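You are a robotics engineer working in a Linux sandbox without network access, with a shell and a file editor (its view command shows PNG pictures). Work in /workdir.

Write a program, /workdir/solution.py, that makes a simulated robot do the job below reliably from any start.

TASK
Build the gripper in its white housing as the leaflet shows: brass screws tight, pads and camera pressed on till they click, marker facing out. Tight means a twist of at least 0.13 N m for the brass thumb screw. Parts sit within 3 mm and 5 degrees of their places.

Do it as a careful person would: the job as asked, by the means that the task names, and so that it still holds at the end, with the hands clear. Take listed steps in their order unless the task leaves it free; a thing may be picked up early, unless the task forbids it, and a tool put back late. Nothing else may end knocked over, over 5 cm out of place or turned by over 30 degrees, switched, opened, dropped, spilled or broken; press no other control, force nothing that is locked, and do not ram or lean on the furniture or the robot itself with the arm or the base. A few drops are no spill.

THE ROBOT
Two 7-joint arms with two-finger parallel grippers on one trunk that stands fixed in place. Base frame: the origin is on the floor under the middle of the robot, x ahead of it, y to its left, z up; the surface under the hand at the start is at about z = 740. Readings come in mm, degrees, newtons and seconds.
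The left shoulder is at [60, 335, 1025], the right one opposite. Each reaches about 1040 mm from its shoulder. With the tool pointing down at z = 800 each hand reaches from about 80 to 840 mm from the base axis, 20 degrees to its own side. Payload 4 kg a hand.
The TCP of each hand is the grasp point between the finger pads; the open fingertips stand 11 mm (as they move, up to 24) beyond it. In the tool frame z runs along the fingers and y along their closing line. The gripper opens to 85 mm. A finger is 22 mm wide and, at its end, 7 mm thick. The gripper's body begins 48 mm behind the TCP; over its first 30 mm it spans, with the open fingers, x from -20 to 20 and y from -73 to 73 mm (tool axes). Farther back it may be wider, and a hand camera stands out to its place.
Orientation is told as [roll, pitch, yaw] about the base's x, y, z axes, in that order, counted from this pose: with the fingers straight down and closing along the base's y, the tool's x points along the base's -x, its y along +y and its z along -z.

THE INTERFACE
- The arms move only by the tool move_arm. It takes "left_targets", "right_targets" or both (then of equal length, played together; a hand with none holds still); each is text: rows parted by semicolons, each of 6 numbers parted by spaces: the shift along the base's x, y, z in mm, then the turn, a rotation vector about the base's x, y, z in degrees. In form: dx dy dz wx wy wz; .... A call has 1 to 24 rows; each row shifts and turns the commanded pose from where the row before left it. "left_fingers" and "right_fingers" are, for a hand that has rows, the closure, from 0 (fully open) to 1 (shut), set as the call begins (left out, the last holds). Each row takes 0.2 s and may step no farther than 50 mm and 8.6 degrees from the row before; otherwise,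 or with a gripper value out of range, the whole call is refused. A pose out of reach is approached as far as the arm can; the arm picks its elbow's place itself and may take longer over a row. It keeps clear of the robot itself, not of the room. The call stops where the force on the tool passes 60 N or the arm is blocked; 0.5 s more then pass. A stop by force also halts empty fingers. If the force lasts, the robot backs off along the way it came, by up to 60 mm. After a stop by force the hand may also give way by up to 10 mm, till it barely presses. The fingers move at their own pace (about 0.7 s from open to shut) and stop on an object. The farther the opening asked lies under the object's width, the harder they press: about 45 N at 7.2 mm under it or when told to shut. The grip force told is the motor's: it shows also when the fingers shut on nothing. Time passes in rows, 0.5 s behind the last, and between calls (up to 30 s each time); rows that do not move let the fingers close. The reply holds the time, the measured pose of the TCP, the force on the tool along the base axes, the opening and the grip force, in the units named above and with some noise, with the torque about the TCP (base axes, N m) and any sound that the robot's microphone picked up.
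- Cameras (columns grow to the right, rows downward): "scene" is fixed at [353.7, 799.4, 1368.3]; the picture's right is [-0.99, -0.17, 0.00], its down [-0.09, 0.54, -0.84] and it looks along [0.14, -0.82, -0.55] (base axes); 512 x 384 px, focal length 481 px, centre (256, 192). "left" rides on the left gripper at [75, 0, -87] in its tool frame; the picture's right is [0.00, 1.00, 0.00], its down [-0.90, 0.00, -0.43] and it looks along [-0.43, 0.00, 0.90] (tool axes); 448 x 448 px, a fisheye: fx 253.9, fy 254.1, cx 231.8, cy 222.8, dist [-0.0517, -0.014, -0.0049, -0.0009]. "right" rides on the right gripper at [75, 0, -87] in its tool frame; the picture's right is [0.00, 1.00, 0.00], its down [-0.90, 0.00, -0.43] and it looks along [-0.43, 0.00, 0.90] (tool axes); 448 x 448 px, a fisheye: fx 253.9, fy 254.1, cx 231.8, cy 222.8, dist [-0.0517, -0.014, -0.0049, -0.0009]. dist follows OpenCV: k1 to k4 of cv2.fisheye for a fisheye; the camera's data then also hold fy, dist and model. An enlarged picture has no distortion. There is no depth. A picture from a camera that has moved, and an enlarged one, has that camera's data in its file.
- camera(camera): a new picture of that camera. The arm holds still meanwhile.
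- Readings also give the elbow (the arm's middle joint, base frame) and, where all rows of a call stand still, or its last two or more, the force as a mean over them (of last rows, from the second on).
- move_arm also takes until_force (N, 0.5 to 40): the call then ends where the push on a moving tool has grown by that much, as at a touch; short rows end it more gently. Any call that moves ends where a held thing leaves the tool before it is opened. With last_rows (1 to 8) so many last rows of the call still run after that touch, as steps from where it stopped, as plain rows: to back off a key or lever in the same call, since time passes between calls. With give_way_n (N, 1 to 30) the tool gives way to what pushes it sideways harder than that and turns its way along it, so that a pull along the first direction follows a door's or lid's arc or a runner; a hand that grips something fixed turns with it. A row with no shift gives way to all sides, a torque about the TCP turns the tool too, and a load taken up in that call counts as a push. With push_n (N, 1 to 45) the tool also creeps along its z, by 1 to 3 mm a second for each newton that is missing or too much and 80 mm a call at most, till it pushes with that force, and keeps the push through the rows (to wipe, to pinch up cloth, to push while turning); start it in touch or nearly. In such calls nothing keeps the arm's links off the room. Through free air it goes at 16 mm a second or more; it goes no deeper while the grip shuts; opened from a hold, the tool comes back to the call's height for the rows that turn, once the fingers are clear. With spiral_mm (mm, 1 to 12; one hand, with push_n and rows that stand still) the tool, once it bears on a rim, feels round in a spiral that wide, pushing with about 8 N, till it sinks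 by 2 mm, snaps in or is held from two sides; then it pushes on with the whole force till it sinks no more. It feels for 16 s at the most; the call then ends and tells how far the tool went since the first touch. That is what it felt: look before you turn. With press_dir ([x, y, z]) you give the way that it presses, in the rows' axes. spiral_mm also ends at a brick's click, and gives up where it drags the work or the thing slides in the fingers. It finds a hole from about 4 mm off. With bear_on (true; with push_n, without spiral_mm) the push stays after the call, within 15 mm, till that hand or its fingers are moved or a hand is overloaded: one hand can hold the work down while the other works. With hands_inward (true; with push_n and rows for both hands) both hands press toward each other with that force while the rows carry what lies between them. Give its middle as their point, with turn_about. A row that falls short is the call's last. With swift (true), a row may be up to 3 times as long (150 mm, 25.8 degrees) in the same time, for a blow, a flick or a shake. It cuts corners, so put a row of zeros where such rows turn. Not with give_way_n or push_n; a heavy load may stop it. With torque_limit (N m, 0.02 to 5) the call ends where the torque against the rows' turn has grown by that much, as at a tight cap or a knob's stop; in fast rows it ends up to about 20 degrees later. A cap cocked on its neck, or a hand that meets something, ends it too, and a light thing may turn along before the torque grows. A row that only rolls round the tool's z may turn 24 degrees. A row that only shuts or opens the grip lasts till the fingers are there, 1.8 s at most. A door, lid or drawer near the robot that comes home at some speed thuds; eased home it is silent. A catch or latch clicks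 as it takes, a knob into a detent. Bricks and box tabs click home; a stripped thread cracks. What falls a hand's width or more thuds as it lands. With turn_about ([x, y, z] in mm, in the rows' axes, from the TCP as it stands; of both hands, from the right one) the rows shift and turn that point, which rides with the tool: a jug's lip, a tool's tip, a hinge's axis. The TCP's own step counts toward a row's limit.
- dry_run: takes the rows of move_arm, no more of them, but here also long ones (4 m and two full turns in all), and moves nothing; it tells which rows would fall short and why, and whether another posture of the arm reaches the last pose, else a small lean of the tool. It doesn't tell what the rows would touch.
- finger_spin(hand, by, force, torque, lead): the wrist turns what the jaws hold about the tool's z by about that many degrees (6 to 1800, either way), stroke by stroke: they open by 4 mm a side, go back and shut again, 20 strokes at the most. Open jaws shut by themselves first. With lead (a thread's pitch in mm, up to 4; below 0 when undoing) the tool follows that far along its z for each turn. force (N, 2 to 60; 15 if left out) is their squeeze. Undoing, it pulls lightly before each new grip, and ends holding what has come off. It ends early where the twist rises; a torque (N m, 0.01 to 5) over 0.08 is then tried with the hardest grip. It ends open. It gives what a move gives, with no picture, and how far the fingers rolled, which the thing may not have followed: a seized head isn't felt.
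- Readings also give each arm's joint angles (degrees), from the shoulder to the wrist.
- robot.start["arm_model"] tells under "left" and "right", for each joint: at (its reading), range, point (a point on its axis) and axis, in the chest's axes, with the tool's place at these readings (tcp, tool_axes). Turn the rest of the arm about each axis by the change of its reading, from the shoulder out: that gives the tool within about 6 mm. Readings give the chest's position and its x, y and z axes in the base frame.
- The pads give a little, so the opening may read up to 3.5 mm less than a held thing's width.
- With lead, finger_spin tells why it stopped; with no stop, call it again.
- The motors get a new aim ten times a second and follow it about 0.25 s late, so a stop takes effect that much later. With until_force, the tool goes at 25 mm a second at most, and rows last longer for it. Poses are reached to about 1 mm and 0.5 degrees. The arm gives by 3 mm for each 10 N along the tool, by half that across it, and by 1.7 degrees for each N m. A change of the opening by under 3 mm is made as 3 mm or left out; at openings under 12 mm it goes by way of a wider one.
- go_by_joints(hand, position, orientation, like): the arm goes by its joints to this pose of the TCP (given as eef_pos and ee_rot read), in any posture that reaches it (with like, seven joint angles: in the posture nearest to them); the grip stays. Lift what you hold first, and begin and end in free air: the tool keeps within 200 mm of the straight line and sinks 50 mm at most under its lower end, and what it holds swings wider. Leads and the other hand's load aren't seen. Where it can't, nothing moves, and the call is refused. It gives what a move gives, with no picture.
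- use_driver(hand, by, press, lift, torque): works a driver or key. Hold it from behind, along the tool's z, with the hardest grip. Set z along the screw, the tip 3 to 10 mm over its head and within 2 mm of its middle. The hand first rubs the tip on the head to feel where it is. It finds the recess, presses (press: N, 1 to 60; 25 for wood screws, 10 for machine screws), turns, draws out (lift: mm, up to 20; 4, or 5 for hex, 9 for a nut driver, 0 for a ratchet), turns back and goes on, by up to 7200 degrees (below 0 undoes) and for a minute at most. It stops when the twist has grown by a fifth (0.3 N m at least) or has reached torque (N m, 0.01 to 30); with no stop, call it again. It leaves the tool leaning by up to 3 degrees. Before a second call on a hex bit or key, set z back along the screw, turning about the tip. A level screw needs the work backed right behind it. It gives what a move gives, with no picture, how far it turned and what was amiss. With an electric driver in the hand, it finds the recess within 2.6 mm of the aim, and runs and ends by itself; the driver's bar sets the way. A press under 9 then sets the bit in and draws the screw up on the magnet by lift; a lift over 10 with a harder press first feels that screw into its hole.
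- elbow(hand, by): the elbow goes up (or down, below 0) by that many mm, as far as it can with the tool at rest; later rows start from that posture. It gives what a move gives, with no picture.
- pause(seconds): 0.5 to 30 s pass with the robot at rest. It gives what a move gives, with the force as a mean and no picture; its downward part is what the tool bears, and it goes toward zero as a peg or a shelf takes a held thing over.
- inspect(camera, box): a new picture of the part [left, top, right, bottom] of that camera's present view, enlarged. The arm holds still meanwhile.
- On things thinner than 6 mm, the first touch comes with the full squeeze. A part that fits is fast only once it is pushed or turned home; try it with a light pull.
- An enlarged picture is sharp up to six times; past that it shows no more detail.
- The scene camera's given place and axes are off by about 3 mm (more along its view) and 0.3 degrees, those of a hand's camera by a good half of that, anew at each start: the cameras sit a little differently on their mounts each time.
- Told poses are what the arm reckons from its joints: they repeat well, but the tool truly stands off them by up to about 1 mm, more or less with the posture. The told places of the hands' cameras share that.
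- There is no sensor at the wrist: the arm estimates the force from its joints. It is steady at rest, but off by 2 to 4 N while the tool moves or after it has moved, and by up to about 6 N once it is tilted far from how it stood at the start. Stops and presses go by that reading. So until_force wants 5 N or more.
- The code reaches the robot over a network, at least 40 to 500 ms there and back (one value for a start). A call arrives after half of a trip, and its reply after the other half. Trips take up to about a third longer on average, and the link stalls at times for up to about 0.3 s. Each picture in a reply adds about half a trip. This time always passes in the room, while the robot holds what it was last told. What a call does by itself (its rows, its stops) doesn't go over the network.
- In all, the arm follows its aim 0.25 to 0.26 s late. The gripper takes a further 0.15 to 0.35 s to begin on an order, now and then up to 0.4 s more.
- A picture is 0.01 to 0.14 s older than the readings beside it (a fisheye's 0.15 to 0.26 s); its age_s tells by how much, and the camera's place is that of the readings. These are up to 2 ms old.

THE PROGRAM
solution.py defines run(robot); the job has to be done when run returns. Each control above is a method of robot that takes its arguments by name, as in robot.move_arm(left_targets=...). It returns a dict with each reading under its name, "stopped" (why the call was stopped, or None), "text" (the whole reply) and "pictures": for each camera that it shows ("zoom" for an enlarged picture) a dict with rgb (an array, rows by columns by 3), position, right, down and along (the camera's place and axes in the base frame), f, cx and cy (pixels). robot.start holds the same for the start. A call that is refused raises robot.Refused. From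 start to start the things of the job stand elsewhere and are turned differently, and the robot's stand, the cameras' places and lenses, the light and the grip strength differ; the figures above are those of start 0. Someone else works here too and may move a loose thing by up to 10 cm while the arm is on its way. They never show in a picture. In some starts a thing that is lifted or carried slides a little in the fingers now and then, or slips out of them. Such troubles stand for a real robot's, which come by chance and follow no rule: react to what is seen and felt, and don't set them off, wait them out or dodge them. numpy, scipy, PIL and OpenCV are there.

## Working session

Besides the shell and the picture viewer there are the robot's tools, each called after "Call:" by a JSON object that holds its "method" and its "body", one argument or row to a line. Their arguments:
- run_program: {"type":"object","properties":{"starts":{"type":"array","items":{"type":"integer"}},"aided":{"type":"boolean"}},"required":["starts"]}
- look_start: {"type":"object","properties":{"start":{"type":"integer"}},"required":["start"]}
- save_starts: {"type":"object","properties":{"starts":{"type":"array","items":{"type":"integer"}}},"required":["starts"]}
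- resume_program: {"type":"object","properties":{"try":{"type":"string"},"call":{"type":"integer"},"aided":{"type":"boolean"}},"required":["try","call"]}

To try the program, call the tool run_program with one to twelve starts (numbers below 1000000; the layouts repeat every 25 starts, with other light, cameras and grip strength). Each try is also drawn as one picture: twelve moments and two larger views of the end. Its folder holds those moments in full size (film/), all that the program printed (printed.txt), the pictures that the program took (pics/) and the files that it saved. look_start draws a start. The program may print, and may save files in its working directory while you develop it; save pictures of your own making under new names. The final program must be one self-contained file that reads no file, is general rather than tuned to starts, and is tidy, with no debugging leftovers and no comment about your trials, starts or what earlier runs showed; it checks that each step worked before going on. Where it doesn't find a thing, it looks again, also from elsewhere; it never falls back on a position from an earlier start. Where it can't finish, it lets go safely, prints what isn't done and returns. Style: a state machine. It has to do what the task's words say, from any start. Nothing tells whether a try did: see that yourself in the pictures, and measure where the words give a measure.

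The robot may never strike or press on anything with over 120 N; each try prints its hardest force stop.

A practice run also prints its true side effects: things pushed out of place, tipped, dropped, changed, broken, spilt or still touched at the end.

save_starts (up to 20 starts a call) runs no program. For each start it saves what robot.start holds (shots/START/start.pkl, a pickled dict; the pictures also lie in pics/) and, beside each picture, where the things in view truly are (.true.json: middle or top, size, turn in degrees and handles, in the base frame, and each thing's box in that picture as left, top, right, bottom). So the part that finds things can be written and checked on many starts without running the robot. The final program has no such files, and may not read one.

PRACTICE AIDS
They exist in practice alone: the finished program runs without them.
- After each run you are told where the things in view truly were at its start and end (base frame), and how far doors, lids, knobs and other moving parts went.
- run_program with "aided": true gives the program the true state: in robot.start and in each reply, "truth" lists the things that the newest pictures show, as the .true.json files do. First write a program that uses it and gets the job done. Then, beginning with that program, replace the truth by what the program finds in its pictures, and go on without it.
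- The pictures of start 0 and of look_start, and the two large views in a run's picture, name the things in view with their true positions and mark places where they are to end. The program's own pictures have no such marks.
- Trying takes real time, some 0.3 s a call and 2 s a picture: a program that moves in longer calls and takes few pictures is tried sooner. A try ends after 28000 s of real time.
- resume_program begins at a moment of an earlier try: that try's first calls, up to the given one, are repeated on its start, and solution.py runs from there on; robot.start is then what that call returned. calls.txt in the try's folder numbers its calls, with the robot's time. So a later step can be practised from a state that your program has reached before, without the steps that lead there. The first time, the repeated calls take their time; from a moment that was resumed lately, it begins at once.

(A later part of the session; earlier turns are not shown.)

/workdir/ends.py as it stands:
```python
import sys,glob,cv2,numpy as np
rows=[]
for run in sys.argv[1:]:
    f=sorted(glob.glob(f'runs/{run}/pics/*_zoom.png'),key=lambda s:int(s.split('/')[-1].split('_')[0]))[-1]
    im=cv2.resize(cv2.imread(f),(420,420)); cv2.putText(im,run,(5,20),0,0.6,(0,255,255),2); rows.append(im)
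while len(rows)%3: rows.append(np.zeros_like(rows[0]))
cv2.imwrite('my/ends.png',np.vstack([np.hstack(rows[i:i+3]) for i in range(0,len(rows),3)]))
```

Call:
{"method": "run_program", "body": {
  "starts": [220,300,304,309,319,320],
  "aided": false
}}

```text
start 220: the program ran to its end; ended at 1156 s after 581 calls; force stops 0; side effects: none; picture: runs/051_start220/film.png
truly, at the start (base frame, mm): gripper motor middle [696.0, 11.0, 764.0], turned 8.0 degrees; brass pinion middle [629.0, -17.0, 750.0], turned -172.0 degrees; toothed jaw middle [556.0, -148.0, 773.0], turned -48.0 degrees; toothed jaw middle [501.0, 19.0, 773.0], turned -178.0 degrees; gripper cover middle [734.0, -283.0, 754.0], turned -95.0 degrees; marker plate middle [608.0, 51.0, 774.0], turned -57.0 degrees; finger pad middle [625.0, -422.0, 751.0], turned 111.0 degrees; finger pad middle [494.0, -123.0, 751.0], turned 40.0 degrees; brass thumb screw middle [715.0, -32.0, 753.0], turned -67.0 degrees; brass thumb screw middle [588.0, -333.0, 753.0], turned -162.0 degrees; wrist camera middle [736.0, 71.0, 753.0], turned 103.0 degrees; blue control box middle [655.0, 510.0, 762.0], turned -90.0 degrees; green run button middle [555.0, 375.0, 747.0], turned -90.0 degrees; red stop mushroom middle [625.0, 365.0, 754.0], turned -90.0 degrees; cover screw holder middle [635.0, -300.0, 747.0], turned -90.0 degrees; black grip button middle [555.0, 315.0, 747.0], turned -90.0 degrees
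truly, at the end (base frame, mm): gripper motor middle [665.0, -119.0, 800.0], turned 0.0 degrees; brass pinion middle [666.0, -119.0, 818.0], turned 86.0 degrees; toothed jaw middle [674.0, -129.0, 841.0], turned -90.0 degrees; toothed jaw middle [657.0, -110.0, 841.0], turned 89.0 degrees; gripper cover middle [666.0, -120.0, 821.0], turned -90.0 degrees; marker plate middle [629.0, -120.0, 814.0], turned -89.0 degrees; finger pad middle [665.0, -156.0, 867.0], turned 90.0 degrees; finger pad middle [666.0, -83.0, 867.0], turned 89.0 degrees; brass thumb screw middle [665.0, -192.0, 826.0], turned -34.0 degrees; brass thumb screw middle [665.0, -48.0, 826.0], turned -132.0 degrees; wrist camera middle [709.0, -120.0, 819.0], turned 90.0 degrees; cover screw holder middle [635.0, -300.0, 747.0], turned -90.0 degrees; cover rest middle [734.0, -283.0, 746.0], turned -95.0 degrees; marker plate holder middle [608.0, 51.0, 747.0], turned -57.0 degrees; green run button middle [555.0, 375.0, 747.0], turned -90.0 degrees; black grip button middle [555.0, 315.0, 747.0], turned -90.0 degrees
the screw does not look as it should

start 300: the program ran to its end; ended at 1125 s after 587 calls; force stops 0; side effects: none; picture: runs/051_start300/film.png
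truly, at the start (base frame, mm): gripper motor middle [714.0, 12.0, 764.0], turned -60.0 degrees; brass pinion middle [494.0, 233.0, 750.0], turned -41.0 degrees; toothed jaw middle [624.0, 140.0, 773.0], turned -140.0 degrees; toothed jaw middle [375.0, 55.0, 773.0], turned 6.0 degrees; gripper cover middle [699.0, -199.0, 754.0], turned -88.0 degrees; marker plate middle [510.0, 63.0, 774.0], turned -101.0 degrees; finger pad middle [424.0, -153.0, 751.0], turned 45.0 degrees; brass thumb screw middle [472.0, -20.0, 753.0], turned 54.0 degrees; brass thumb screw middle [633.0, 70.0, 753.0], turned -56.0 degrees; wrist camera middle [526.0, 306.0, 753.0], turned -108.0 degrees; cover screw holder middle [585.0, -200.0, 747.0], turned -90.0 degrees; marker plate holder middle [510.0, 63.0, 747.0], turned -101.0 degrees; cover rest middle [699.0, -199.0, 746.0], turned -88.0 degrees; white home button middle [505.0, 355.0, 747.0], turned -90.0 degrees; black grip button middle [505.0, 415.0, 747.0], turned -90.0 degrees
truly, at the end (base frame, mm): gripper motor middle [615.0, -20.0, 800.0], turned 0.0 degrees; brass pinion middle [616.0, -20.0, 818.0], turned -60.0 degrees; toothed jaw middle [624.0, -29.0, 841.0], turned -90.0 degrees; toothed jaw middle [607.0, -10.0, 841.0], turned 90.0 degrees; gripper cover middle [615.0, -20.0, 821.0], turned -90.0 degrees; marker plate middle [579.0, -20.0, 814.0], turned -90.0 degrees; finger pad middle [615.0, 17.0, 867.0], turned 90.0 degrees; finger pad middle [615.0, -56.0, 867.0], turned 90.0 degrees; brass thumb screw middle [615.0, 52.0, 826.0], turned 11.0 degrees; brass thumb screw middle [615.0, -92.0, 826.0], turned 8.0 degrees; wrist camera middle [659.0, -20.0, 819.0], turned -90.0 degrees; marker plate holder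 middle [510.0, 63.0, 747.0], turned -101.0 degrees; cover screw holder middle [585.0, -200.0, 747.0], turned -90.0 degrees; green run button middle [505.0, 475.0, 747.0], turned -90.0 degrees; black grip button middle [505.0, 415.0, 747.0], turned -90.0 degrees; cover rest middle [699.0, -199.0, 746.0], turned -88.0 degrees

start 304: the program ran to its end; ended at 1476 s after 680 calls; force stops 0; side effects: none; picture: runs/051_start304/film.png
truly, at the start (base frame, mm): gripper motor middle [513.0, -242.0, 764.0], turned 85.0 degrees; brass pinion middle [586.0, 17.0, 750.0], turned 7.0 degrees; toothed jaw middle [612.0, 150.0, 773.0], turned -2.0 degrees; toothed jaw middle [462.0, 63.0, 773.0], turned -37.0 degrees; gripper cover middle [741.0, -296.0, 754.0], turned -96.0 degrees; marker plate middle [489.0, -158.0, 774.0], turned -57.0 degrees; finger pad middle [395.0, -182.0, 751.0], turned -147.0 degrees; finger pad middle [573.0, -158.0, 751.0], turned -9.0 degrees; brass thumb screw middle [770.0, -117.0, 753.0], turned 131.0 degrees; brass thumb screw middle [465.0, -328.0, 753.0], turned 115.0 degrees; wrist camera middle [726.0, 143.0, 753.0], turned 65.0 degrees; white home button middle [555.0, 255.0, 747.0], turned -90.0 degrees; marker plate holder middle [489.0, -158.0, 747.0], turned -57.0 degrees; cover screw holder middle [635.0, -300.0, 747.0], turned -90.0 degrees; black grip button middle [555.0, 315.0, 747.0], turned -90.0 degrees; marker tile middle [625.0, 285.0, 747.0], turned -78.0 degrees
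truly, at the end (base frame, mm): gripper motor middle [666.0, -119.0, 800.0], turned -180.0 degrees; brass pinion middle [665.0, -120.0, 818.0], turned -3.0 degrees; toothed jaw middle [657.0, -110.0, 841.0], turned 90.0 degrees; toothed jaw middle [674.0, -128.0, 841.0], turned -90.0 degrees; gripper cover middle [665.0, -120.0, 821.0], turned -90.0 degrees; marker plate middle [629.0, -120.0, 814.0], turned -89.0 degrees; finger pad middle [665.0, -83.0, 867.0], turned -90.0 degrees; finger pad middle [665.0, -155.0, 867.0], turned -90.0 degrees; brass thumb screw middle [665.0, -48.0, 826.0], turned 70.0 degrees; brass thumb screw middle [665.0, -192.0, 826.0], turned 139.0 degrees; wrist camera middle [709.0, -120.0, 819.0], turned 90.0 degrees; marker plate holder middle [489.0, -158.0, 747.0], turned -57.0 degrees; cover screw holder middle [635.0, -300.0, 747.0], turned -90.0 degrees; cover rest middle [741.0, -296.0, 746.0], turned -96.0 degrees; green run button middle [555.0, 375.0, 747.0], turned -90.0 degrees; black grip button middle [555.0, 315.0, 747.0], turned -90.0 degrees
the left hand stopped: stopped in row 17 (left hand): the held thing left the tool; the commanded pose is now the measured one
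the pad has been moved

start 309: the program ran to its end; ended at 1138 s after 607 calls; force stops 0; side effects: none; picture: runs/051_start309/film.png
truly, at the start (base frame, mm): gripper motor middle [699.0, 105.0, 764.0], turned 179.0 degrees; brass pinion middle [632.0, 89.0, 750.0], turned 91.0 degrees; toothed jaw middle [556.0, 178.0, 773.0], turned 49.0 degrees; toothed jaw middle [489.0, 267.0, 773.0], turned -63.0 degrees; gripper cover middle [689.0, -241.0, 754.0], turned -109.0 degrees; marker plate middle [466.0, 79.0, 774.0], turned -71.0 degrees; finger pad middle [399.0, -12.0, 751.0], turned 28.0 degrees; finger pad middle [521.0, -2.0, 751.0], turned 22.0 degrees; brass thumb screw middle [536.0, -310.0, 753.0], turned -63.0 degrees; brass thumb screw middle [512.0, -179.0, 753.0], turned -37.0 degrees; wrist camera middle [726.0, 2.0, 753.0], turned 140.0 degrees; cover screw holder middle [585.0, -200.0, 747.0], turned -90.0 degrees; marker plate holder middle [466.0, 79.0, 747.0], turned -71.0 degrees; white home button middle [505.0, 355.0, 747.0], turned -90.0 degrees; cover rest middle [689.0, -241.0, 746.0], turned -109.0 degrees; black grip button middle [505.0, 415.0, 747.0], turned -90.0 degrees
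truly, at the end (base frame, mm): gripper motor middle [615.0, -20.0, 800.0], turned 90.0 degrees; brass pinion middle [615.0, -20.0, 818.0], turned 150.0 degrees; toothed jaw middle [606.0, -11.0, 841.0], turned 90.0 degrees; toothed jaw middle [624.0, -30.0, 841.0], turned -90.0 degrees; gripper cover middle [615.0, -20.0, 821.0], turned -90.0 degrees; marker plate middle [579.0, -19.0, 814.0], turned -90.0 degrees; finger pad middle [615.0, 16.0, 867.0], turned 90.0 degrees; finger pad middle [615.0, -57.0, 867.0], turned 90.0 degrees; brass thumb screw middle [615.0, -92.0, 826.0], turned -29.0 degrees; brass thumb screw middle [615.0, 52.0, 826.0], turned -76.0 degrees; wrist camera middle [659.0, -20.0, 819.0], turned 90.0 degrees; marker plate holder middle [466.0, 79.0, 747.0], turned -71.0 degrees; black ring light middle [470.0, -487.0, 747.0], turned -90.0 degrees; blue camera body middle [367.0, -610.0, 761.0], turned -80.0 degrees; cover screw holder middle [585.0, -200.0, 747.0], turned -90.0 degrees; camera lens middle [365.0, -683.0, 758.0], turned -90.0 degrees
the right hand stopped: stopped in row 5 (right hand): the held thing left the tool; the commanded pose is now the measured one

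start 319: the program ran to its end; ended at 1217 s after 571 calls; force stops 0; side effects: none; picture: runs/051_start319/film.png
truly, at the start (base frame, mm): gripper motor middle [510.0, -31.0, 764.0], turned 169.0 degrees; brass pinion middle [716.0, 104.0, 750.0], turned -121.0 degrees; toothed jaw middle [573.0, 207.0, 773.0], turned -147.0 degrees; toothed jaw middle [490.0, 239.0, 773.0], turned -3.0 degrees; gripper cover middle [687.0, -181.0, 754.0], turned -83.0 degrees; marker plate middle [440.0, 79.0, 774.0], turned -71.0 degrees; finger pad middle [729.0, 2.0, 751.0], turned -12.0 degrees; finger pad middle [816.0, -241.0, 751.0], turned -157.0 degrees; brass thumb screw middle [482.0, 12.0, 753.0], turned -99.0 degrees; brass thumb screw middle [711.0, 58.0, 753.0], turned 96.0 degrees; wrist camera middle [710.0, 190.0, 753.0], turned -156.0 degrees; cover screw holder middle [585.0, -150.0, 747.0], turned -90.0 degrees; marker plate holder middle [440.0, 79.0, 747.0], turned -71.0 degrees; white home button middle [505.0, 405.0, 747.0], turned -90.0 degrees; cover rest middle [687.0, -181.0, 746.0], turned -83.0 degrees; black grip button middle [505.0, 465.0, 747.0], turned -90.0 degrees
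truly, at the end (base frame, mm): gripper motor middle [615.0, 30.0, 800.0], turned 90.0 degrees; brass pinion middle [615.0, 30.0, 818.0], turned -119.0 degrees; toothed jaw middle [624.0, 21.0, 841.0], turned -90.0 degrees; toothed jaw middle [606.0, 38.0, 841.0], turned 90.0 degrees; gripper cover middle [615.0, 30.0, 821.0], turned -90.0 degrees; marker plate middle [579.0, 30.0, 814.0], turned -90.0 degrees; finger pad middle [615.0, -6.0, 867.0], turned -90.0 degrees; finger pad middle [615.0, 65.0, 867.0], turned -91.0 degrees; brass thumb screw middle [615.0, 102.0, 826.0], turned -166.0 degrees; brass thumb screw middle [615.0, -42.0, 826.0], turned -17.0 degrees; wrist camera middle [659.0, 30.0, 819.0], turned -90.0 degrees; marker plate holder middle [440.0, 79.0, 747.0], turned -71.0 degrees; blue camera body middle [367.0, -560.0, 761.0], turned -80.0 degrees; black ring light middle [469.0, -437.0, 747.0], turned -90.0 degrees; camera lens middle [365.0, -633.0, 758.0], turned -90.0 degrees; cover screw holder middle [585.0, -150.0, 747.0], turned -90.0 degrees

start 320: the program ran to its end; ended at 1172 s after 648 calls; force stops 0; side effects: none; picture: runs/051_start320/film.png
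truly, at the start (base frame, mm): gripper motor middle [696.0, 11.0, 764.0], turned 8.0 degrees; brass pinion middle [629.0, -17.0, 750.0], turned -172.0 degrees; toothed jaw middle [556.0, -148.0, 773.0], turned -48.0 degrees; toothed jaw middle [501.0, 19.0, 773.0], turned -178.0 degrees; gripper cover middle [734.0, -283.0, 754.0], turned -95.0 degrees; marker plate middle [608.0, 51.0, 774.0], turned -57.0 degrees; finger pad middle [625.0, -422.0, 751.0], turned 111.0 degrees; finger pad middle [494.0, -123.0, 751.0], turned 40.0 degrees; brass thumb screw middle [715.0, -32.0, 753.0], turned -67.0 degrees; brass thumb screw middle [588.0, -333.0, 753.0], turned -162.0 degrees; wrist camera middle [736.0, 71.0, 753.0], turned 103.0 degrees; cover screw holder middle [635.0, -300.0, 747.0], turned -90.0 degrees; white home button middle [555.0, 255.0, 747.0], turned -90.0 degrees; marker plate holder middle [608.0, 51.0, 747.0], turned -57.0 degrees; black grip button middle [555.0, 315.0, 747.0], turned -90.0 degrees; cover rest middle [734.0, -283.0, 746.0], turned -95.0 degrees
truly, at the end (base frame, mm): gripper motor middle [665.0, -120.0, 800.0], turned 90.0 degrees; brass pinion middle [665.0, -120.0, 818.0], turned 64.0 degrees; toothed jaw middle [674.0, -128.0, 841.0], turned -90.0 degrees; toothed jaw middle [657.0, -111.0, 841.0], turned 90.0 degrees; gripper cover middle [665.0, -120.0, 821.0], turned -90.0 degrees; marker plate middle [629.0, -120.0, 814.0], turned -90.0 degrees; finger pad middle [665.0, -155.0, 867.0], turned 91.0 degrees; finger pad middle [665.0, -84.0, 867.0], turned 90.0 degrees; brass thumb screw middle [665.0, -48.0, 826.0], turned -58.0 degrees; brass thumb screw middle [665.0, -192.0, 826.0], turned 144.0 degrees;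 wrist camera middle [709.0, -120.0, 819.0], turned 90.0 degrees; cover screw holder middle [635.0, -300.0, 747.0], turned -90.0 degrees; marker plate holder middle [607.0, 51.0, 747.0], turned -57.0 degrees; cover rest middle [734.0, -283.0, 746.0], turned -95.0 degrees; green run button middle [555.0, 375.0, 747.0], turned -90.0 degrees; black grip button middle [555.0, 315.0, 747.0], turned -90.0 degrees
the jaw sits badly
the jaw sits badly
the screw has been moved
```

```bash
cd /workdir && cp solution.py final_v3.py && md5sum solution.py
```

```text
fcb79393e4ce936d435659a1a677db99  solution.py
```

Call:
{"method": "run_program", "body": {
  "starts": [302,307,312,315,318,323],
  "aided": false
}}

```text
start 302: the program ran to its end; ended at 1417 s after 655 calls; force stops 0; side effects: none; picture: runs/052_start302/film.png
truly, at the start (base frame, mm): gripper motor middle [527.0, 137.0, 764.0], turned -32.0 degrees; brass pinion middle [381.0, 39.0, 750.0], turned -151.0 degrees; toothed jaw middle [682.0, 144.0, 773.0], turned -162.0 degrees; toothed jaw middle [733.0, -92.0, 773.0], turned -74.0 degrees; gripper cover middle [705.0, -236.0, 754.0], turned -93.0 degrees; marker plate middle [504.0, 71.0, 774.0], turned -101.0 degrees; finger pad middle [499.0, -125.0, 751.0], turned 85.0 degrees; finger pad middle [542.0, -289.0, 751.0], turned 17.0 degrees; brass thumb screw middle [511.0, -58.0, 753.0], turned 169.0 degrees; brass thumb screw middle [714.0, 50.0, 753.0], turned -41.0 degrees; wrist camera middle [532.0, -1.0, 753.0], turned 60.0 degrees; marker plate holder middle [504.0, 71.0, 747.0], turned -101.0 degrees; cover screw holder middle [585.0, -200.0, 747.0], turned -90.0 degrees; white home button middle [505.0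, 355.0, 747.0], turned -90.0 degrees; black ring light middle [470.0, -487.0, 747.0], turned -90.0 degrees; cover rest middle [705.0, -236.0, 746.0], turned -93.0 degrees
truly, at the end (base frame, mm): gripper motor middle [615.0, -20.0, 800.0], turned -90.0 degrees; brass pinion middle [615.0, -20.0, 818.0], turned -149.0 degrees; toothed jaw middle [624.0, -30.0, 841.0], turned -90.0 degrees; toothed jaw middle [606.0, -10.0, 841.0], turned 90.0 degrees; gripper cover middle [615.0, -20.0, 821.0], turned -90.0 degrees; marker plate middle [579.0, -20.0, 814.0], turned -90.0 degrees; finger pad middle [615.0, -57.0, 867.0], turned 90.0 degrees; finger pad middle [615.0, 17.0, 867.0], turned 91.0 degrees; brass thumb screw middle [615.0, 52.0, 826.0], turned 126.0 degrees; brass thumb screw middle [615.0, -92.0, 826.0], turned -148.0 degrees; wrist camera middle [659.0, -20.0, 819.0], turned -90.0 degrees; cover screw holder middle [585.0, -200.0, 747.0], turned -90.0 degrees; marker plate holder middle [504.0, 71.0, 747.0], turned -101.0 degrees; green run button middle [505.0, 475.0, 747.0], turned -90.0 degrees; black grip button middle [505.0, 415.0, 747.0], turned -90.0 degrees; white home button middle [505.0, 355.0, 747.0], turned -90.0 degrees
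the pinion is not where it was
the right hand stopped: stopped in row 17 (right hand): the held thing left the tool; the commanded pose is now the measured one
the marker plate does not go in

start 307: the program ran to its end; ended at 1196 s after 576 calls; force stops 0; side effects: none; picture: runs/052_start307/film.png
truly, at the start (base frame, mm): gripper motor middle [691.0, 102.0, 764.0], turned 80.0 degrees; brass pinion middle [708.0, -61.0, 750.0], turned 146.0 degrees; toothed jaw middle [559.0, 191.0, 773.0], turned 171.0 degrees; toothed jaw middle [479.0, 161.0, 773.0], turned 106.0 degrees; gripper cover middle [679.0, -194.0, 754.0], turned -83.0 degrees; marker plate middle [535.0, 4.0, 774.0], turned -93.0 degrees; finger pad middle [462.0, -26.0, 751.0], turned 65.0 degrees; finger pad middle [388.0, -66.0, 751.0], turned 65.0 degrees; brass thumb screw middle [480.0, -275.0, 753.0], turned 178.0 degrees; brass thumb screw middle [415.0, -272.0, 753.0], turned -13.0 degrees; wrist camera middle [673.0, 194.0, 753.0], turned 69.0 degrees; cover screw holder middle [585.0, -200.0, 747.0], turned -90.0 degrees; cover rest middle [679.0, -194.0, 746.0], turned -83.0 degrees; marker plate holder middle [535.0, 4.0, 747.0], turned -93.0 degrees; white home button middle [505.0, 355.0, 747.0], turned -90.0 degrees; black ring light middle [470.0, -487.0, 747.0], turned -90.0 degrees
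truly, at the end (base frame, mm): gripper motor middle [615.0, -20.0, 800.0], turned 0.0 degrees; brass pinion middle [615.0, -20.0, 818.0], turned -179.0 degrees; toothed jaw middle [624.0, -28.0, 841.0], turned -90.0 degrees; toothed jaw middle [607.0, -11.0, 841.0], turned 90.0 degrees; gripper cover middle [615.0, -19.0, 821.0], turned -90.0 degrees; marker plate middle [579.0, -19.0, 814.0], turned -90.0 degrees; finger pad middle [615.0, 16.0, 867.0], turned 90.0 degrees; finger pad middle [615.0, -55.0, 867.0], turned 90.0 degrees; brass thumb screw middle [615.0, -92.0, 826.0], turned -175.0 degrees; brass thumb screw middle [615.0, 52.0, 826.0], turned -51.0 degrees; wrist camera middle [659.0, -20.0, 819.0], turned 90.0 degrees; marker plate holder middle [535.0, 4.0, 747.0], turned -93.0 degrees; black ring light middle [470.0, -487.0, 747.0], turned -90.0 degrees; blue camera body middle [367.0, -610.0, 761.0], turned -80.0 degrees; cover screw holder middle [585.0, -200.0, 747.0], turned -90.0 degrees; camera lens middle [365.0, -683.0, 758.0], turned -90.0 degrees

start 312: the program ran to its end; ended at 1142 s after 568 calls; force stops 0; side effects: none; picture: runs/052_start312/film.png
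truly, at the start (base frame, mm): gripper motor middle [570.0, 280.0, 764.0], turned 83.0 degrees; brass pinion middle [647.0, 293.0, 750.0], turned 53.0 degrees; toothed jaw middle [409.0, 232.0, 773.0], turned 168.0 degrees; toothed jaw middle [542.0, 190.0, 773.0], turned -107.0 degrees; gripper cover middle [710.0, -193.0, 754.0], turned -103.0 degrees; marker plate middle [442.0, 18.0, 774.0], turned -85.0 degrees; finger pad middle [311.0, -86.0, 751.0], turned 41.0 degrees; finger pad middle [346.0, -26.0, 751.0], turned 53.0 degrees; brass thumb screw middle [720.0, 25.0, 753.0], turned -36.0 degrees; brass thumb screw middle [540.0, -259.0, 753.0], turned 90.0 degrees; wrist camera middle [706.0, -66.0, 753.0], turned -127.0 degrees; cover screw holder middle [585.0, -150.0, 747.0], turned -90.0 degrees; white home button middle [505.0, 405.0, 747.0], turned -90.0 degrees; black ring light middle [470.0, -437.0, 747.0], turned -90.0 degrees; cover rest middle [710.0, -193.0, 746.0], turned -103.0 degrees; glass window middle [610.0, -430.0, 747.0], turned -90.0 degrees
truly, at the end (base frame, mm): gripper motor middle [615.0, 30.0, 800.0], turned 0.0 degrees; brass pinion middle [615.0, 30.0, 818.0], turned 33.0 degrees; toothed jaw middle [607.0, 39.0, 841.0], turned 90.0 degrees; toothed jaw middle [624.0, 23.0, 841.0], turned -90.0 degrees; gripper cover middle [615.0, 30.0, 821.0], turned -90.0 degrees; marker plate middle [579.0, 31.0, 814.0], turned -91.0 degrees; finger pad middle [616.0, 65.0, 867.0], turned 90.0 degrees; finger pad middle [615.0, -4.0, 867.0], turned 90.0 degrees; brass thumb screw middle [615.0, 102.0, 826.0], turned -78.0 degrees; brass thumb screw middle [615.0, -42.0, 826.0], turned 103.0 degrees; wrist camera middle [659.0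, 30.0, 819.0], turned -90.0 degrees; marker plate holder middle [442.0, 18.0, 747.0], turned -85.0 degrees; blue camera body middle [367.0, -560.0, 761.0], turned -80.0 degrees; black ring light middle [470.0, -437.0, 747.0], turned -90.0 degrees; camera lens middle [365.0, -633.0, 758.0], turned -90.0 degrees; cover screw holder middle [585.0, -150.0, 747.0], turned -90.0 degrees

start 315: the program ran to its end; ended at 1286 s after 661 calls; force stops 0; side effects: none; picture: runs/052_start315/film.png
truly, at the start (base frame, mm): gripper motor middle [509.0, -240.0, 764.0], turned -58.0 degrees; brass pinion middle [394.0, -1.0, 750.0], turned 158.0 degrees; toothed jaw middle [385.0, -102.0, 773.0], turned -143.0 degrees; toothed jaw middle [711.0, 34.0, 773.0], turned 159.0 degrees; gripper cover middle [666.0, -254.0, 754.0], turned -102.0 degrees; marker plate middle [524.0, 6.0, 774.0], turned -63.0 degrees; finger pad middle [324.0, -232.0, 751.0], turned 35.0 degrees; finger pad middle [547.0, 76.0, 751.0], turned 7.0 degrees; brass thumb screw middle [703.0, -35.0, 753.0], turned 38.0 degrees; brass thumb screw middle [498.0, -291.0, 753.0], turned -91.0 degrees; wrist camera middle [634.0, 181.0, 753.0], turned -18.0 degrees; cover screw holder middle [585.0, -250.0, 747.0], turned -90.0 degrees; cover rest middle [666.0, -254.0, 746.0], turned -102.0 degrees; marker plate holder middle [524.0, 6.0, 747.0], turned -63.0 degrees; black ring light middle [470.0, -537.0, 747.0], turned -90.0 degrees; glass window middle [610.0, -530.0, 747.0], turned -90.0 degrees
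truly, at the end (base frame, mm): gripper motor middle [615.0, -69.0, 800.0], turned 0.0 degrees; brass pinion middle [616.0, -70.0, 818.0], turned 151.0 degrees; toothed jaw middle [624.0, -79.0, 841.0], turned -90.0 degrees; toothed jaw middle [607.0, -62.0, 841.0], turned 90.0 degrees; gripper cover middle [615.0, -70.0, 821.0], turned -90.0 degrees; marker plate middle [579.0, -70.0, 814.0], turned -90.0 degrees; finger pad middle [616.0, -35.0, 867.0], turned 91.0 degrees; finger pad middle [615.0, -106.0, 867.0], turned -90.0 degrees; brass thumb screw middle [615.0, -142.0, 826.0], turned 39.0 degrees; brass thumb screw middle [615.0, 2.0, 826.0], turned -63.0 degrees; wrist camera middle [659.0, -70.0, 819.0], turned -90.0 degrees; marker plate holder middle [524.0, 6.0, 747.0], turned -63.0 degrees; cover screw holder middle [585.0, -250.0, 747.0], turned -90.0 degrees; green run button middle [505.0, 425.0, 747.0], turned -90.0 degrees; cover rest middle [666.0, -254.0, 746.0], turned -102.0 degrees; black grip button middle [505.0, 365.0, 747.0], turned -90.0 degrees
the motor has been moved
the right hand stopped: stopped in row 13 (right hand): the held thing left the tool; the commanded pose is now the measured one
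the left hand stopped: stopped in row 12 (left hand): the held thing left the tool; the commanded pose is now the measured one

start 318: the program ran to its end; ended at 1329 s after 671 calls; force stops 0; side effects: none; picture: runs/052_start318/film.png
truly, at the start (base frame, mm): gripper motor middle [504.0, -151.0, 764.0], turned 98.0 degrees; brass pinion middle [597.0, 156.0, 750.0], turned 164.0 degrees; toothed jaw middle [754.0, 34.0, 773.0], turned -105.0 degrees; toothed jaw middle [567.0, 4.0, 773.0], turned 68.0 degrees; gripper cover middle [721.0, -158.0, 754.0], turned -101.0 degrees; marker plate middle [549.0, 145.0, 774.0], turned -91.0 degrees; finger pad middle [555.0, -107.0, 751.0], turned -111.0 degrees; finger pad middle [472.0, -196.0, 751.0], turned 22.0 degrees; brass thumb screw middle [501.0, 159.0, 753.0], turned 23.0 degrees; brass thumb screw middle [906.0, -210.0, 753.0], turned 43.0 degrees; wrist camera middle [648.0, 251.0, 753.0], turned 94.0 degrees; marker plate holder middle [549.0, 145.0, 747.0], turned -91.0 degrees; white home button middle [555.0, 405.0, 747.0], turned -90.0 degrees; cover screw holder middle [635.0, -150.0, 747.0], turned -90.0 degrees; black grip button middle [555.0, 465.0, 747.0], turned -90.0 degrees; marker tile middle [625.0, 435.0, 747.0], turned -78.0 degrees
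truly, at the end (base frame, mm): gripper motor middle [665.0, 30.0, 800.0], turned 90.0 degrees; brass pinion middle [666.0, 30.0, 818.0], turned 150.0 degrees; toothed jaw middle [674.0, 21.0, 841.0], turned -90.0 degrees; toothed jaw middle [657.0, 39.0, 841.0], turned 90.0 degrees; gripper cover middle [665.0, 30.0, 821.0], turned -90.0 degrees; marker plate middle [629.0, 30.0, 814.0], turned -90.0 degrees; finger pad middle [665.0, -6.0, 867.0], turned -90.0 degrees; finger pad middle [665.0, 66.0, 867.0], turned 90.0 degrees; brass thumb screw middle [665.0, 102.0, 826.0], turned -46.0 degrees; brass thumb screw middle [665.0, -42.0, 826.0], turned -10.0 degrees; wrist camera middle [709.0, 30.0, 819.0], turned 90.0 degrees; marker plate holder middle [549.0, 145.0, 747.0], turned -91.0 degrees; blue camera body middle [417.0, -560.0, 761.0], turned -80.0 degrees; black ring light middle [519.0, -437.0, 747.0], turned -90.0 degrees; camera lens middle [415.0, -633.0, 758.0], turned -90.0 degrees; cover screw holder middle [635.0, -150.0, 747.0], turned -90.0 degrees
the screw does not go in
the right hand stopped: stopped in row 3 (right hand): the held thing left the tool; the commanded pose is now the measured one

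start 323: the program ran to its end; ended at 1318 s after 615 calls; force stops 0; side effects: none; picture: runs/052_start323/film.png
truly, at the start (base frame, mm): gripper motor middle [485.0, -80.0, 764.0], turned -42.0 degrees; brass pinion middle [581.0, 77.0, 750.0], turned -122.0 degrees; toothed jaw middle [394.0, -85.0, 773.0], turned 21.0 degrees; toothed jaw middle [686.0, 131.0, 773.0], turned 131.0 degrees; gripper cover middle [720.0, -276.0, 754.0], turned -76.0 degrees; marker plate middle [643.0, 47.0, 774.0], turned -104.0 degrees; finger pad middle [567.0, -46.0, 751.0], turned 6.0 degrees; finger pad middle [516.0, -132.0, 751.0], turned -91.0 degrees; brass thumb screw middle [786.0, -53.0, 753.0], turned 80.0 degrees; brass thumb screw middle [524.0, -207.0, 753.0], turned -41.0 degrees; wrist camera middle [547.0, 150.0, 753.0], turned -19.0 degrees; cover screw holder middle [635.0, -250.0, 747.0], turned -90.0 degrees; marker plate holder middle [643.0, 47.0, 747.0], turned -104.0 degrees; white home button middle [555.0, 305.0, 747.0], turned -90.0 degrees; black grip button middle [555.0, 365.0, 747.0], turned -90.0 degrees; cover rest middle [720.0, -276.0, 746.0], turned -76.0 degrees
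truly, at the end (base frame, mm): gripper motor middle [665.0, -69.0, 800.0], turned 0.0 degrees; brass pinion middle [665.0, -69.0, 818.0], turned -151.0 degrees; toothed jaw middle [674.0, -79.0, 841.0], turned -90.0 degrees; toothed jaw middle [657.0, -60.0, 841.0], turned 90.0 degrees; gripper cover middle [665.0, -70.0, 821.0], turned 90.0 degrees; marker plate middle [629.0, -70.0, 814.0], turned -91.0 degrees; finger pad middle [666.0, -33.0, 867.0], turned -90.0 degrees; finger pad middle [665.0, -106.0, 867.0], turned -90.0 degrees; brass thumb screw middle [665.0, 2.0, 826.0], turned 14.0 degrees; brass thumb screw middle [665.0, -142.0, 826.0], turned -37.0 degrees; wrist camera middle [709.0, -70.0, 819.0], turned -90.0 degrees; cover screw holder middle [635.0, -250.0, 747.0], turned -90.0 degrees; marker plate holder middle [643.0, 47.0, 747.0], turned -104.0 degrees; cover rest middle [720.0, -276.0, 746.0], turned -76.0 degrees; green run button middle [555.0, 425.0, 747.0], turned -90.0 degrees; black grip button middle [555.0, 365.0, 747.0], turned -90.0 degrees
the right hand stopped: stopped in row 13 (right hand): the held thing left the tool; the commanded pose is now the measured one
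the marker's print is on its other face
```

```bash
cd /workdir && md5sum solution.py runs/05[12]_start*/solution.py | cut -c1-32 | sort | uniq -c && python3 ends.py 051_start220 051_start300 051_start304 051_start309 051_start319 051_start320 052_start302 052_start307 052_start312 052_start315 052_start318 052_start323; for d in runs/05[12]_start*; do echo "$d slips $(grep -c 'left the tool' $d/printed.txt) noin $(grep -c 'does not go in' $d/printed.txt) badly $(grep -c 'sits badly' $d/printed.txt) notdone $(grep -c 'not done' $d/printed.txt) spins $(grep -c finger_spin $d/calls.txt)"; done; grep -n "open(\|import \|#.*\(start [0-9]\|trial\|earlier run\)" solution.py; python3 -m pyflakes solution.py 2>&1 | head; sed -n 1,30p solution.py
```

```text
     13 fcb79393e4ce936d435659a1a677db99
runs/051_start220 slips 0 noin 0 badly 0 notdone 0 spins 2
runs/051_start300 slips 0 noin 0 badly 0 notdone 0 spins 2
runs/051_start304 slips 1 noin 0 badly 0 notdone 0 spins 2
runs/051_start309 slips 1 noin 0 badly 0 notdone 0 spins 2
runs/051_start319 slips 0 noin 0 badly 0 notdone 0 spins 2
runs/051_start320 slips 0 noin 0 badly 2 notdone 0 spins 2
runs/052_start302 slips 1 noin 1 badly 0 notdone 0 spins 2
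runs/052_start307 slips 0 noin 0 badly 0 notdone 0 spins 2
runs/052_start312 slips 0 noin 0 badly 0 notdone 0 spins 2
runs/052_start315 slips 2 noin 0 badly 0 notdone 0 spins 2
runs/052_start318 slips 1 noin 1 badly 0 notdone 0 spins 2
runs/052_start323 slips 1 noin 0 badly 0 notdone 0 spins 2
7:import contextlib
8:import functools
9:import itertools
10:import re
11:from dataclasses import dataclass, field
13:import cv2
14:import numpy as np
15:from scipy.optimize import least_squares
16:from scipy.spatial.transform import Rotation
python3.13: No module named pyflakes
"""Builds the gripper in its white housing: motor, pinion, jaws, cover, thumb screws, pads, camera, marker plate.

The hands' cameras find the housing and the loose parts by fitting their shapes to the pictures. A state machine
(Job, at the end) then takes one part after another through approach, grasp, carry, align, insert, release and check,
tightens or presses it where it needs that, and looks for it again if it has been moved or has slipped.
"""
import contextlib
import functools
import itertools
import re
from dataclasses import dataclass, field

import cv2
import numpy as np
from scipy.optimize import least_squares
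from scipy.spatial.transform import Rotation

# ----------------------------------------------------------------------------------------------
# Poses are 4 x 4 matrices; lengths are in mm, angles in degrees.
# ----------------------------------------------------------------------------------------------

UP = np.array([0.0, 0.0, 1.0])


def pose(position=(0, 0, 0), rotation=None):
    T = np.eye(4)
    T[:3, 3] = position
    if rotation is not None:
        T[:3, :3] = rotation
    return T
```

View /workdir/my/ends.png

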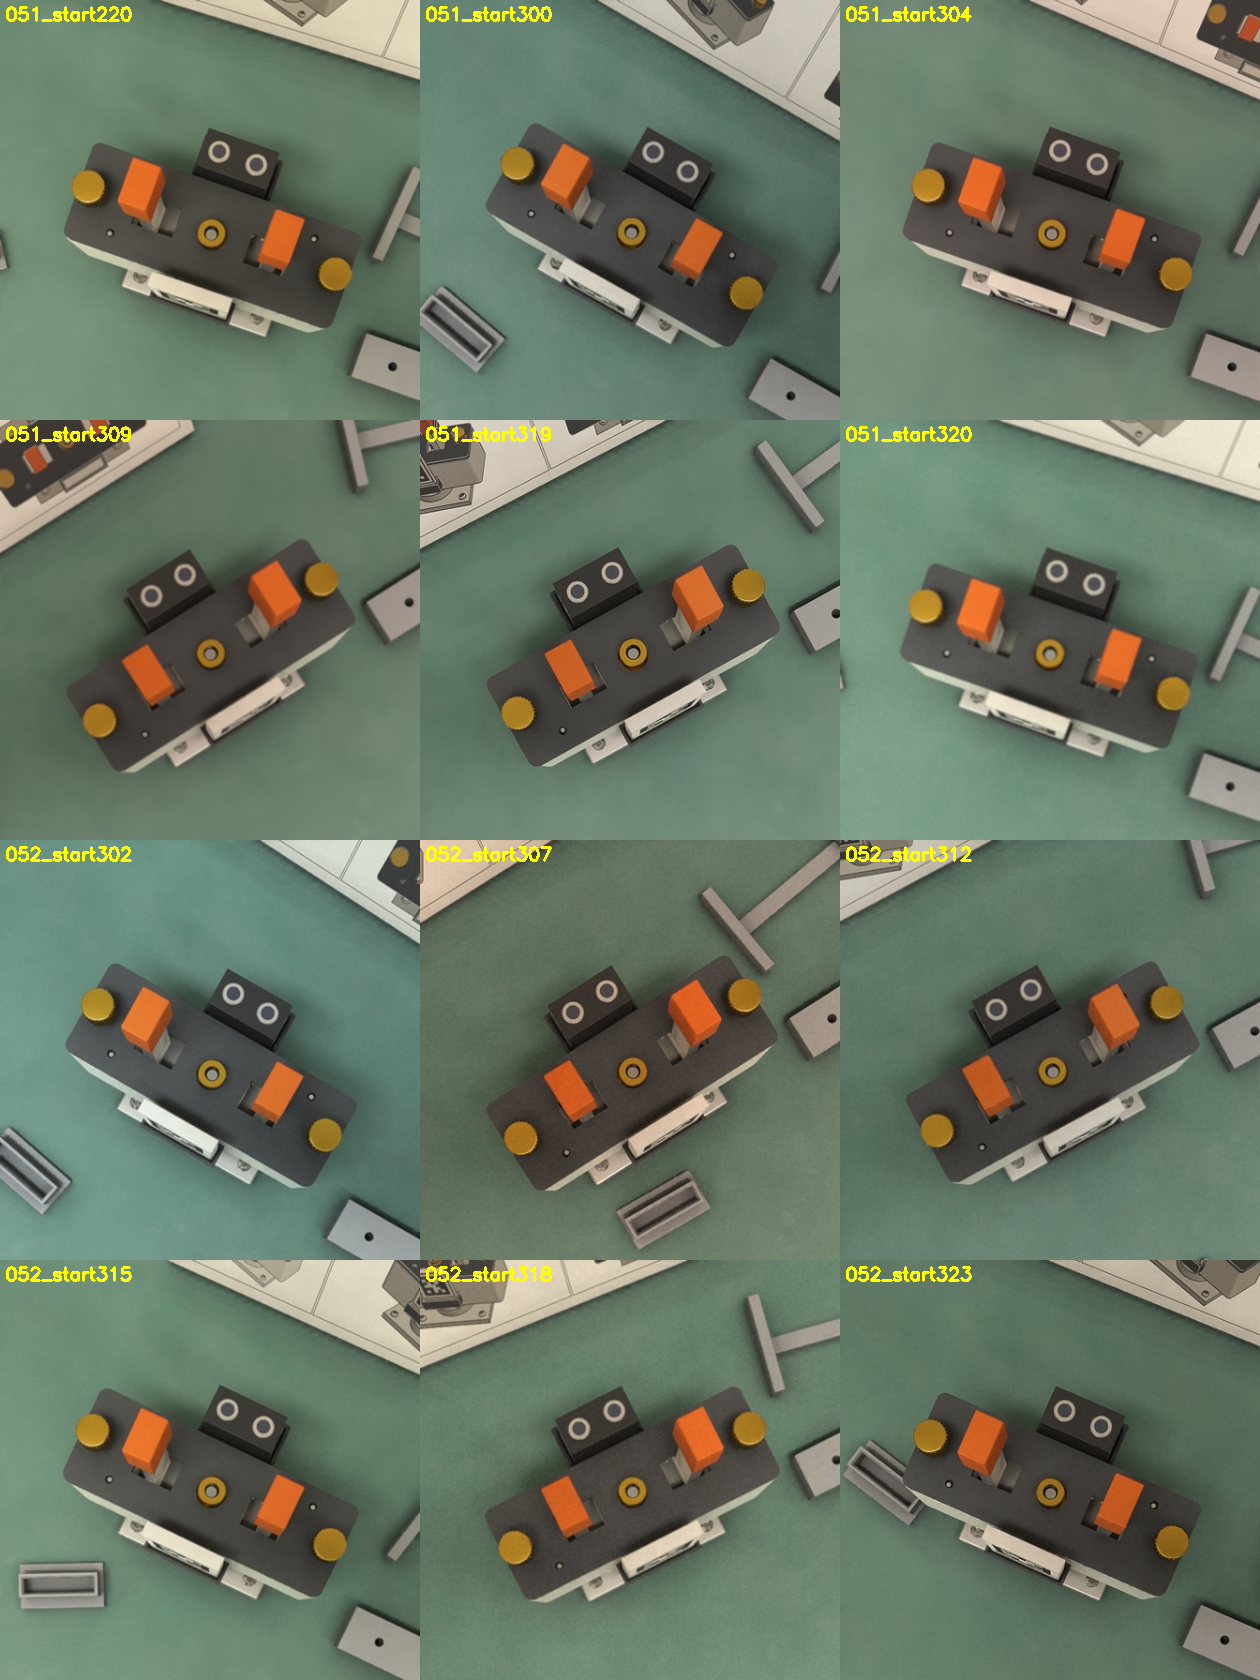

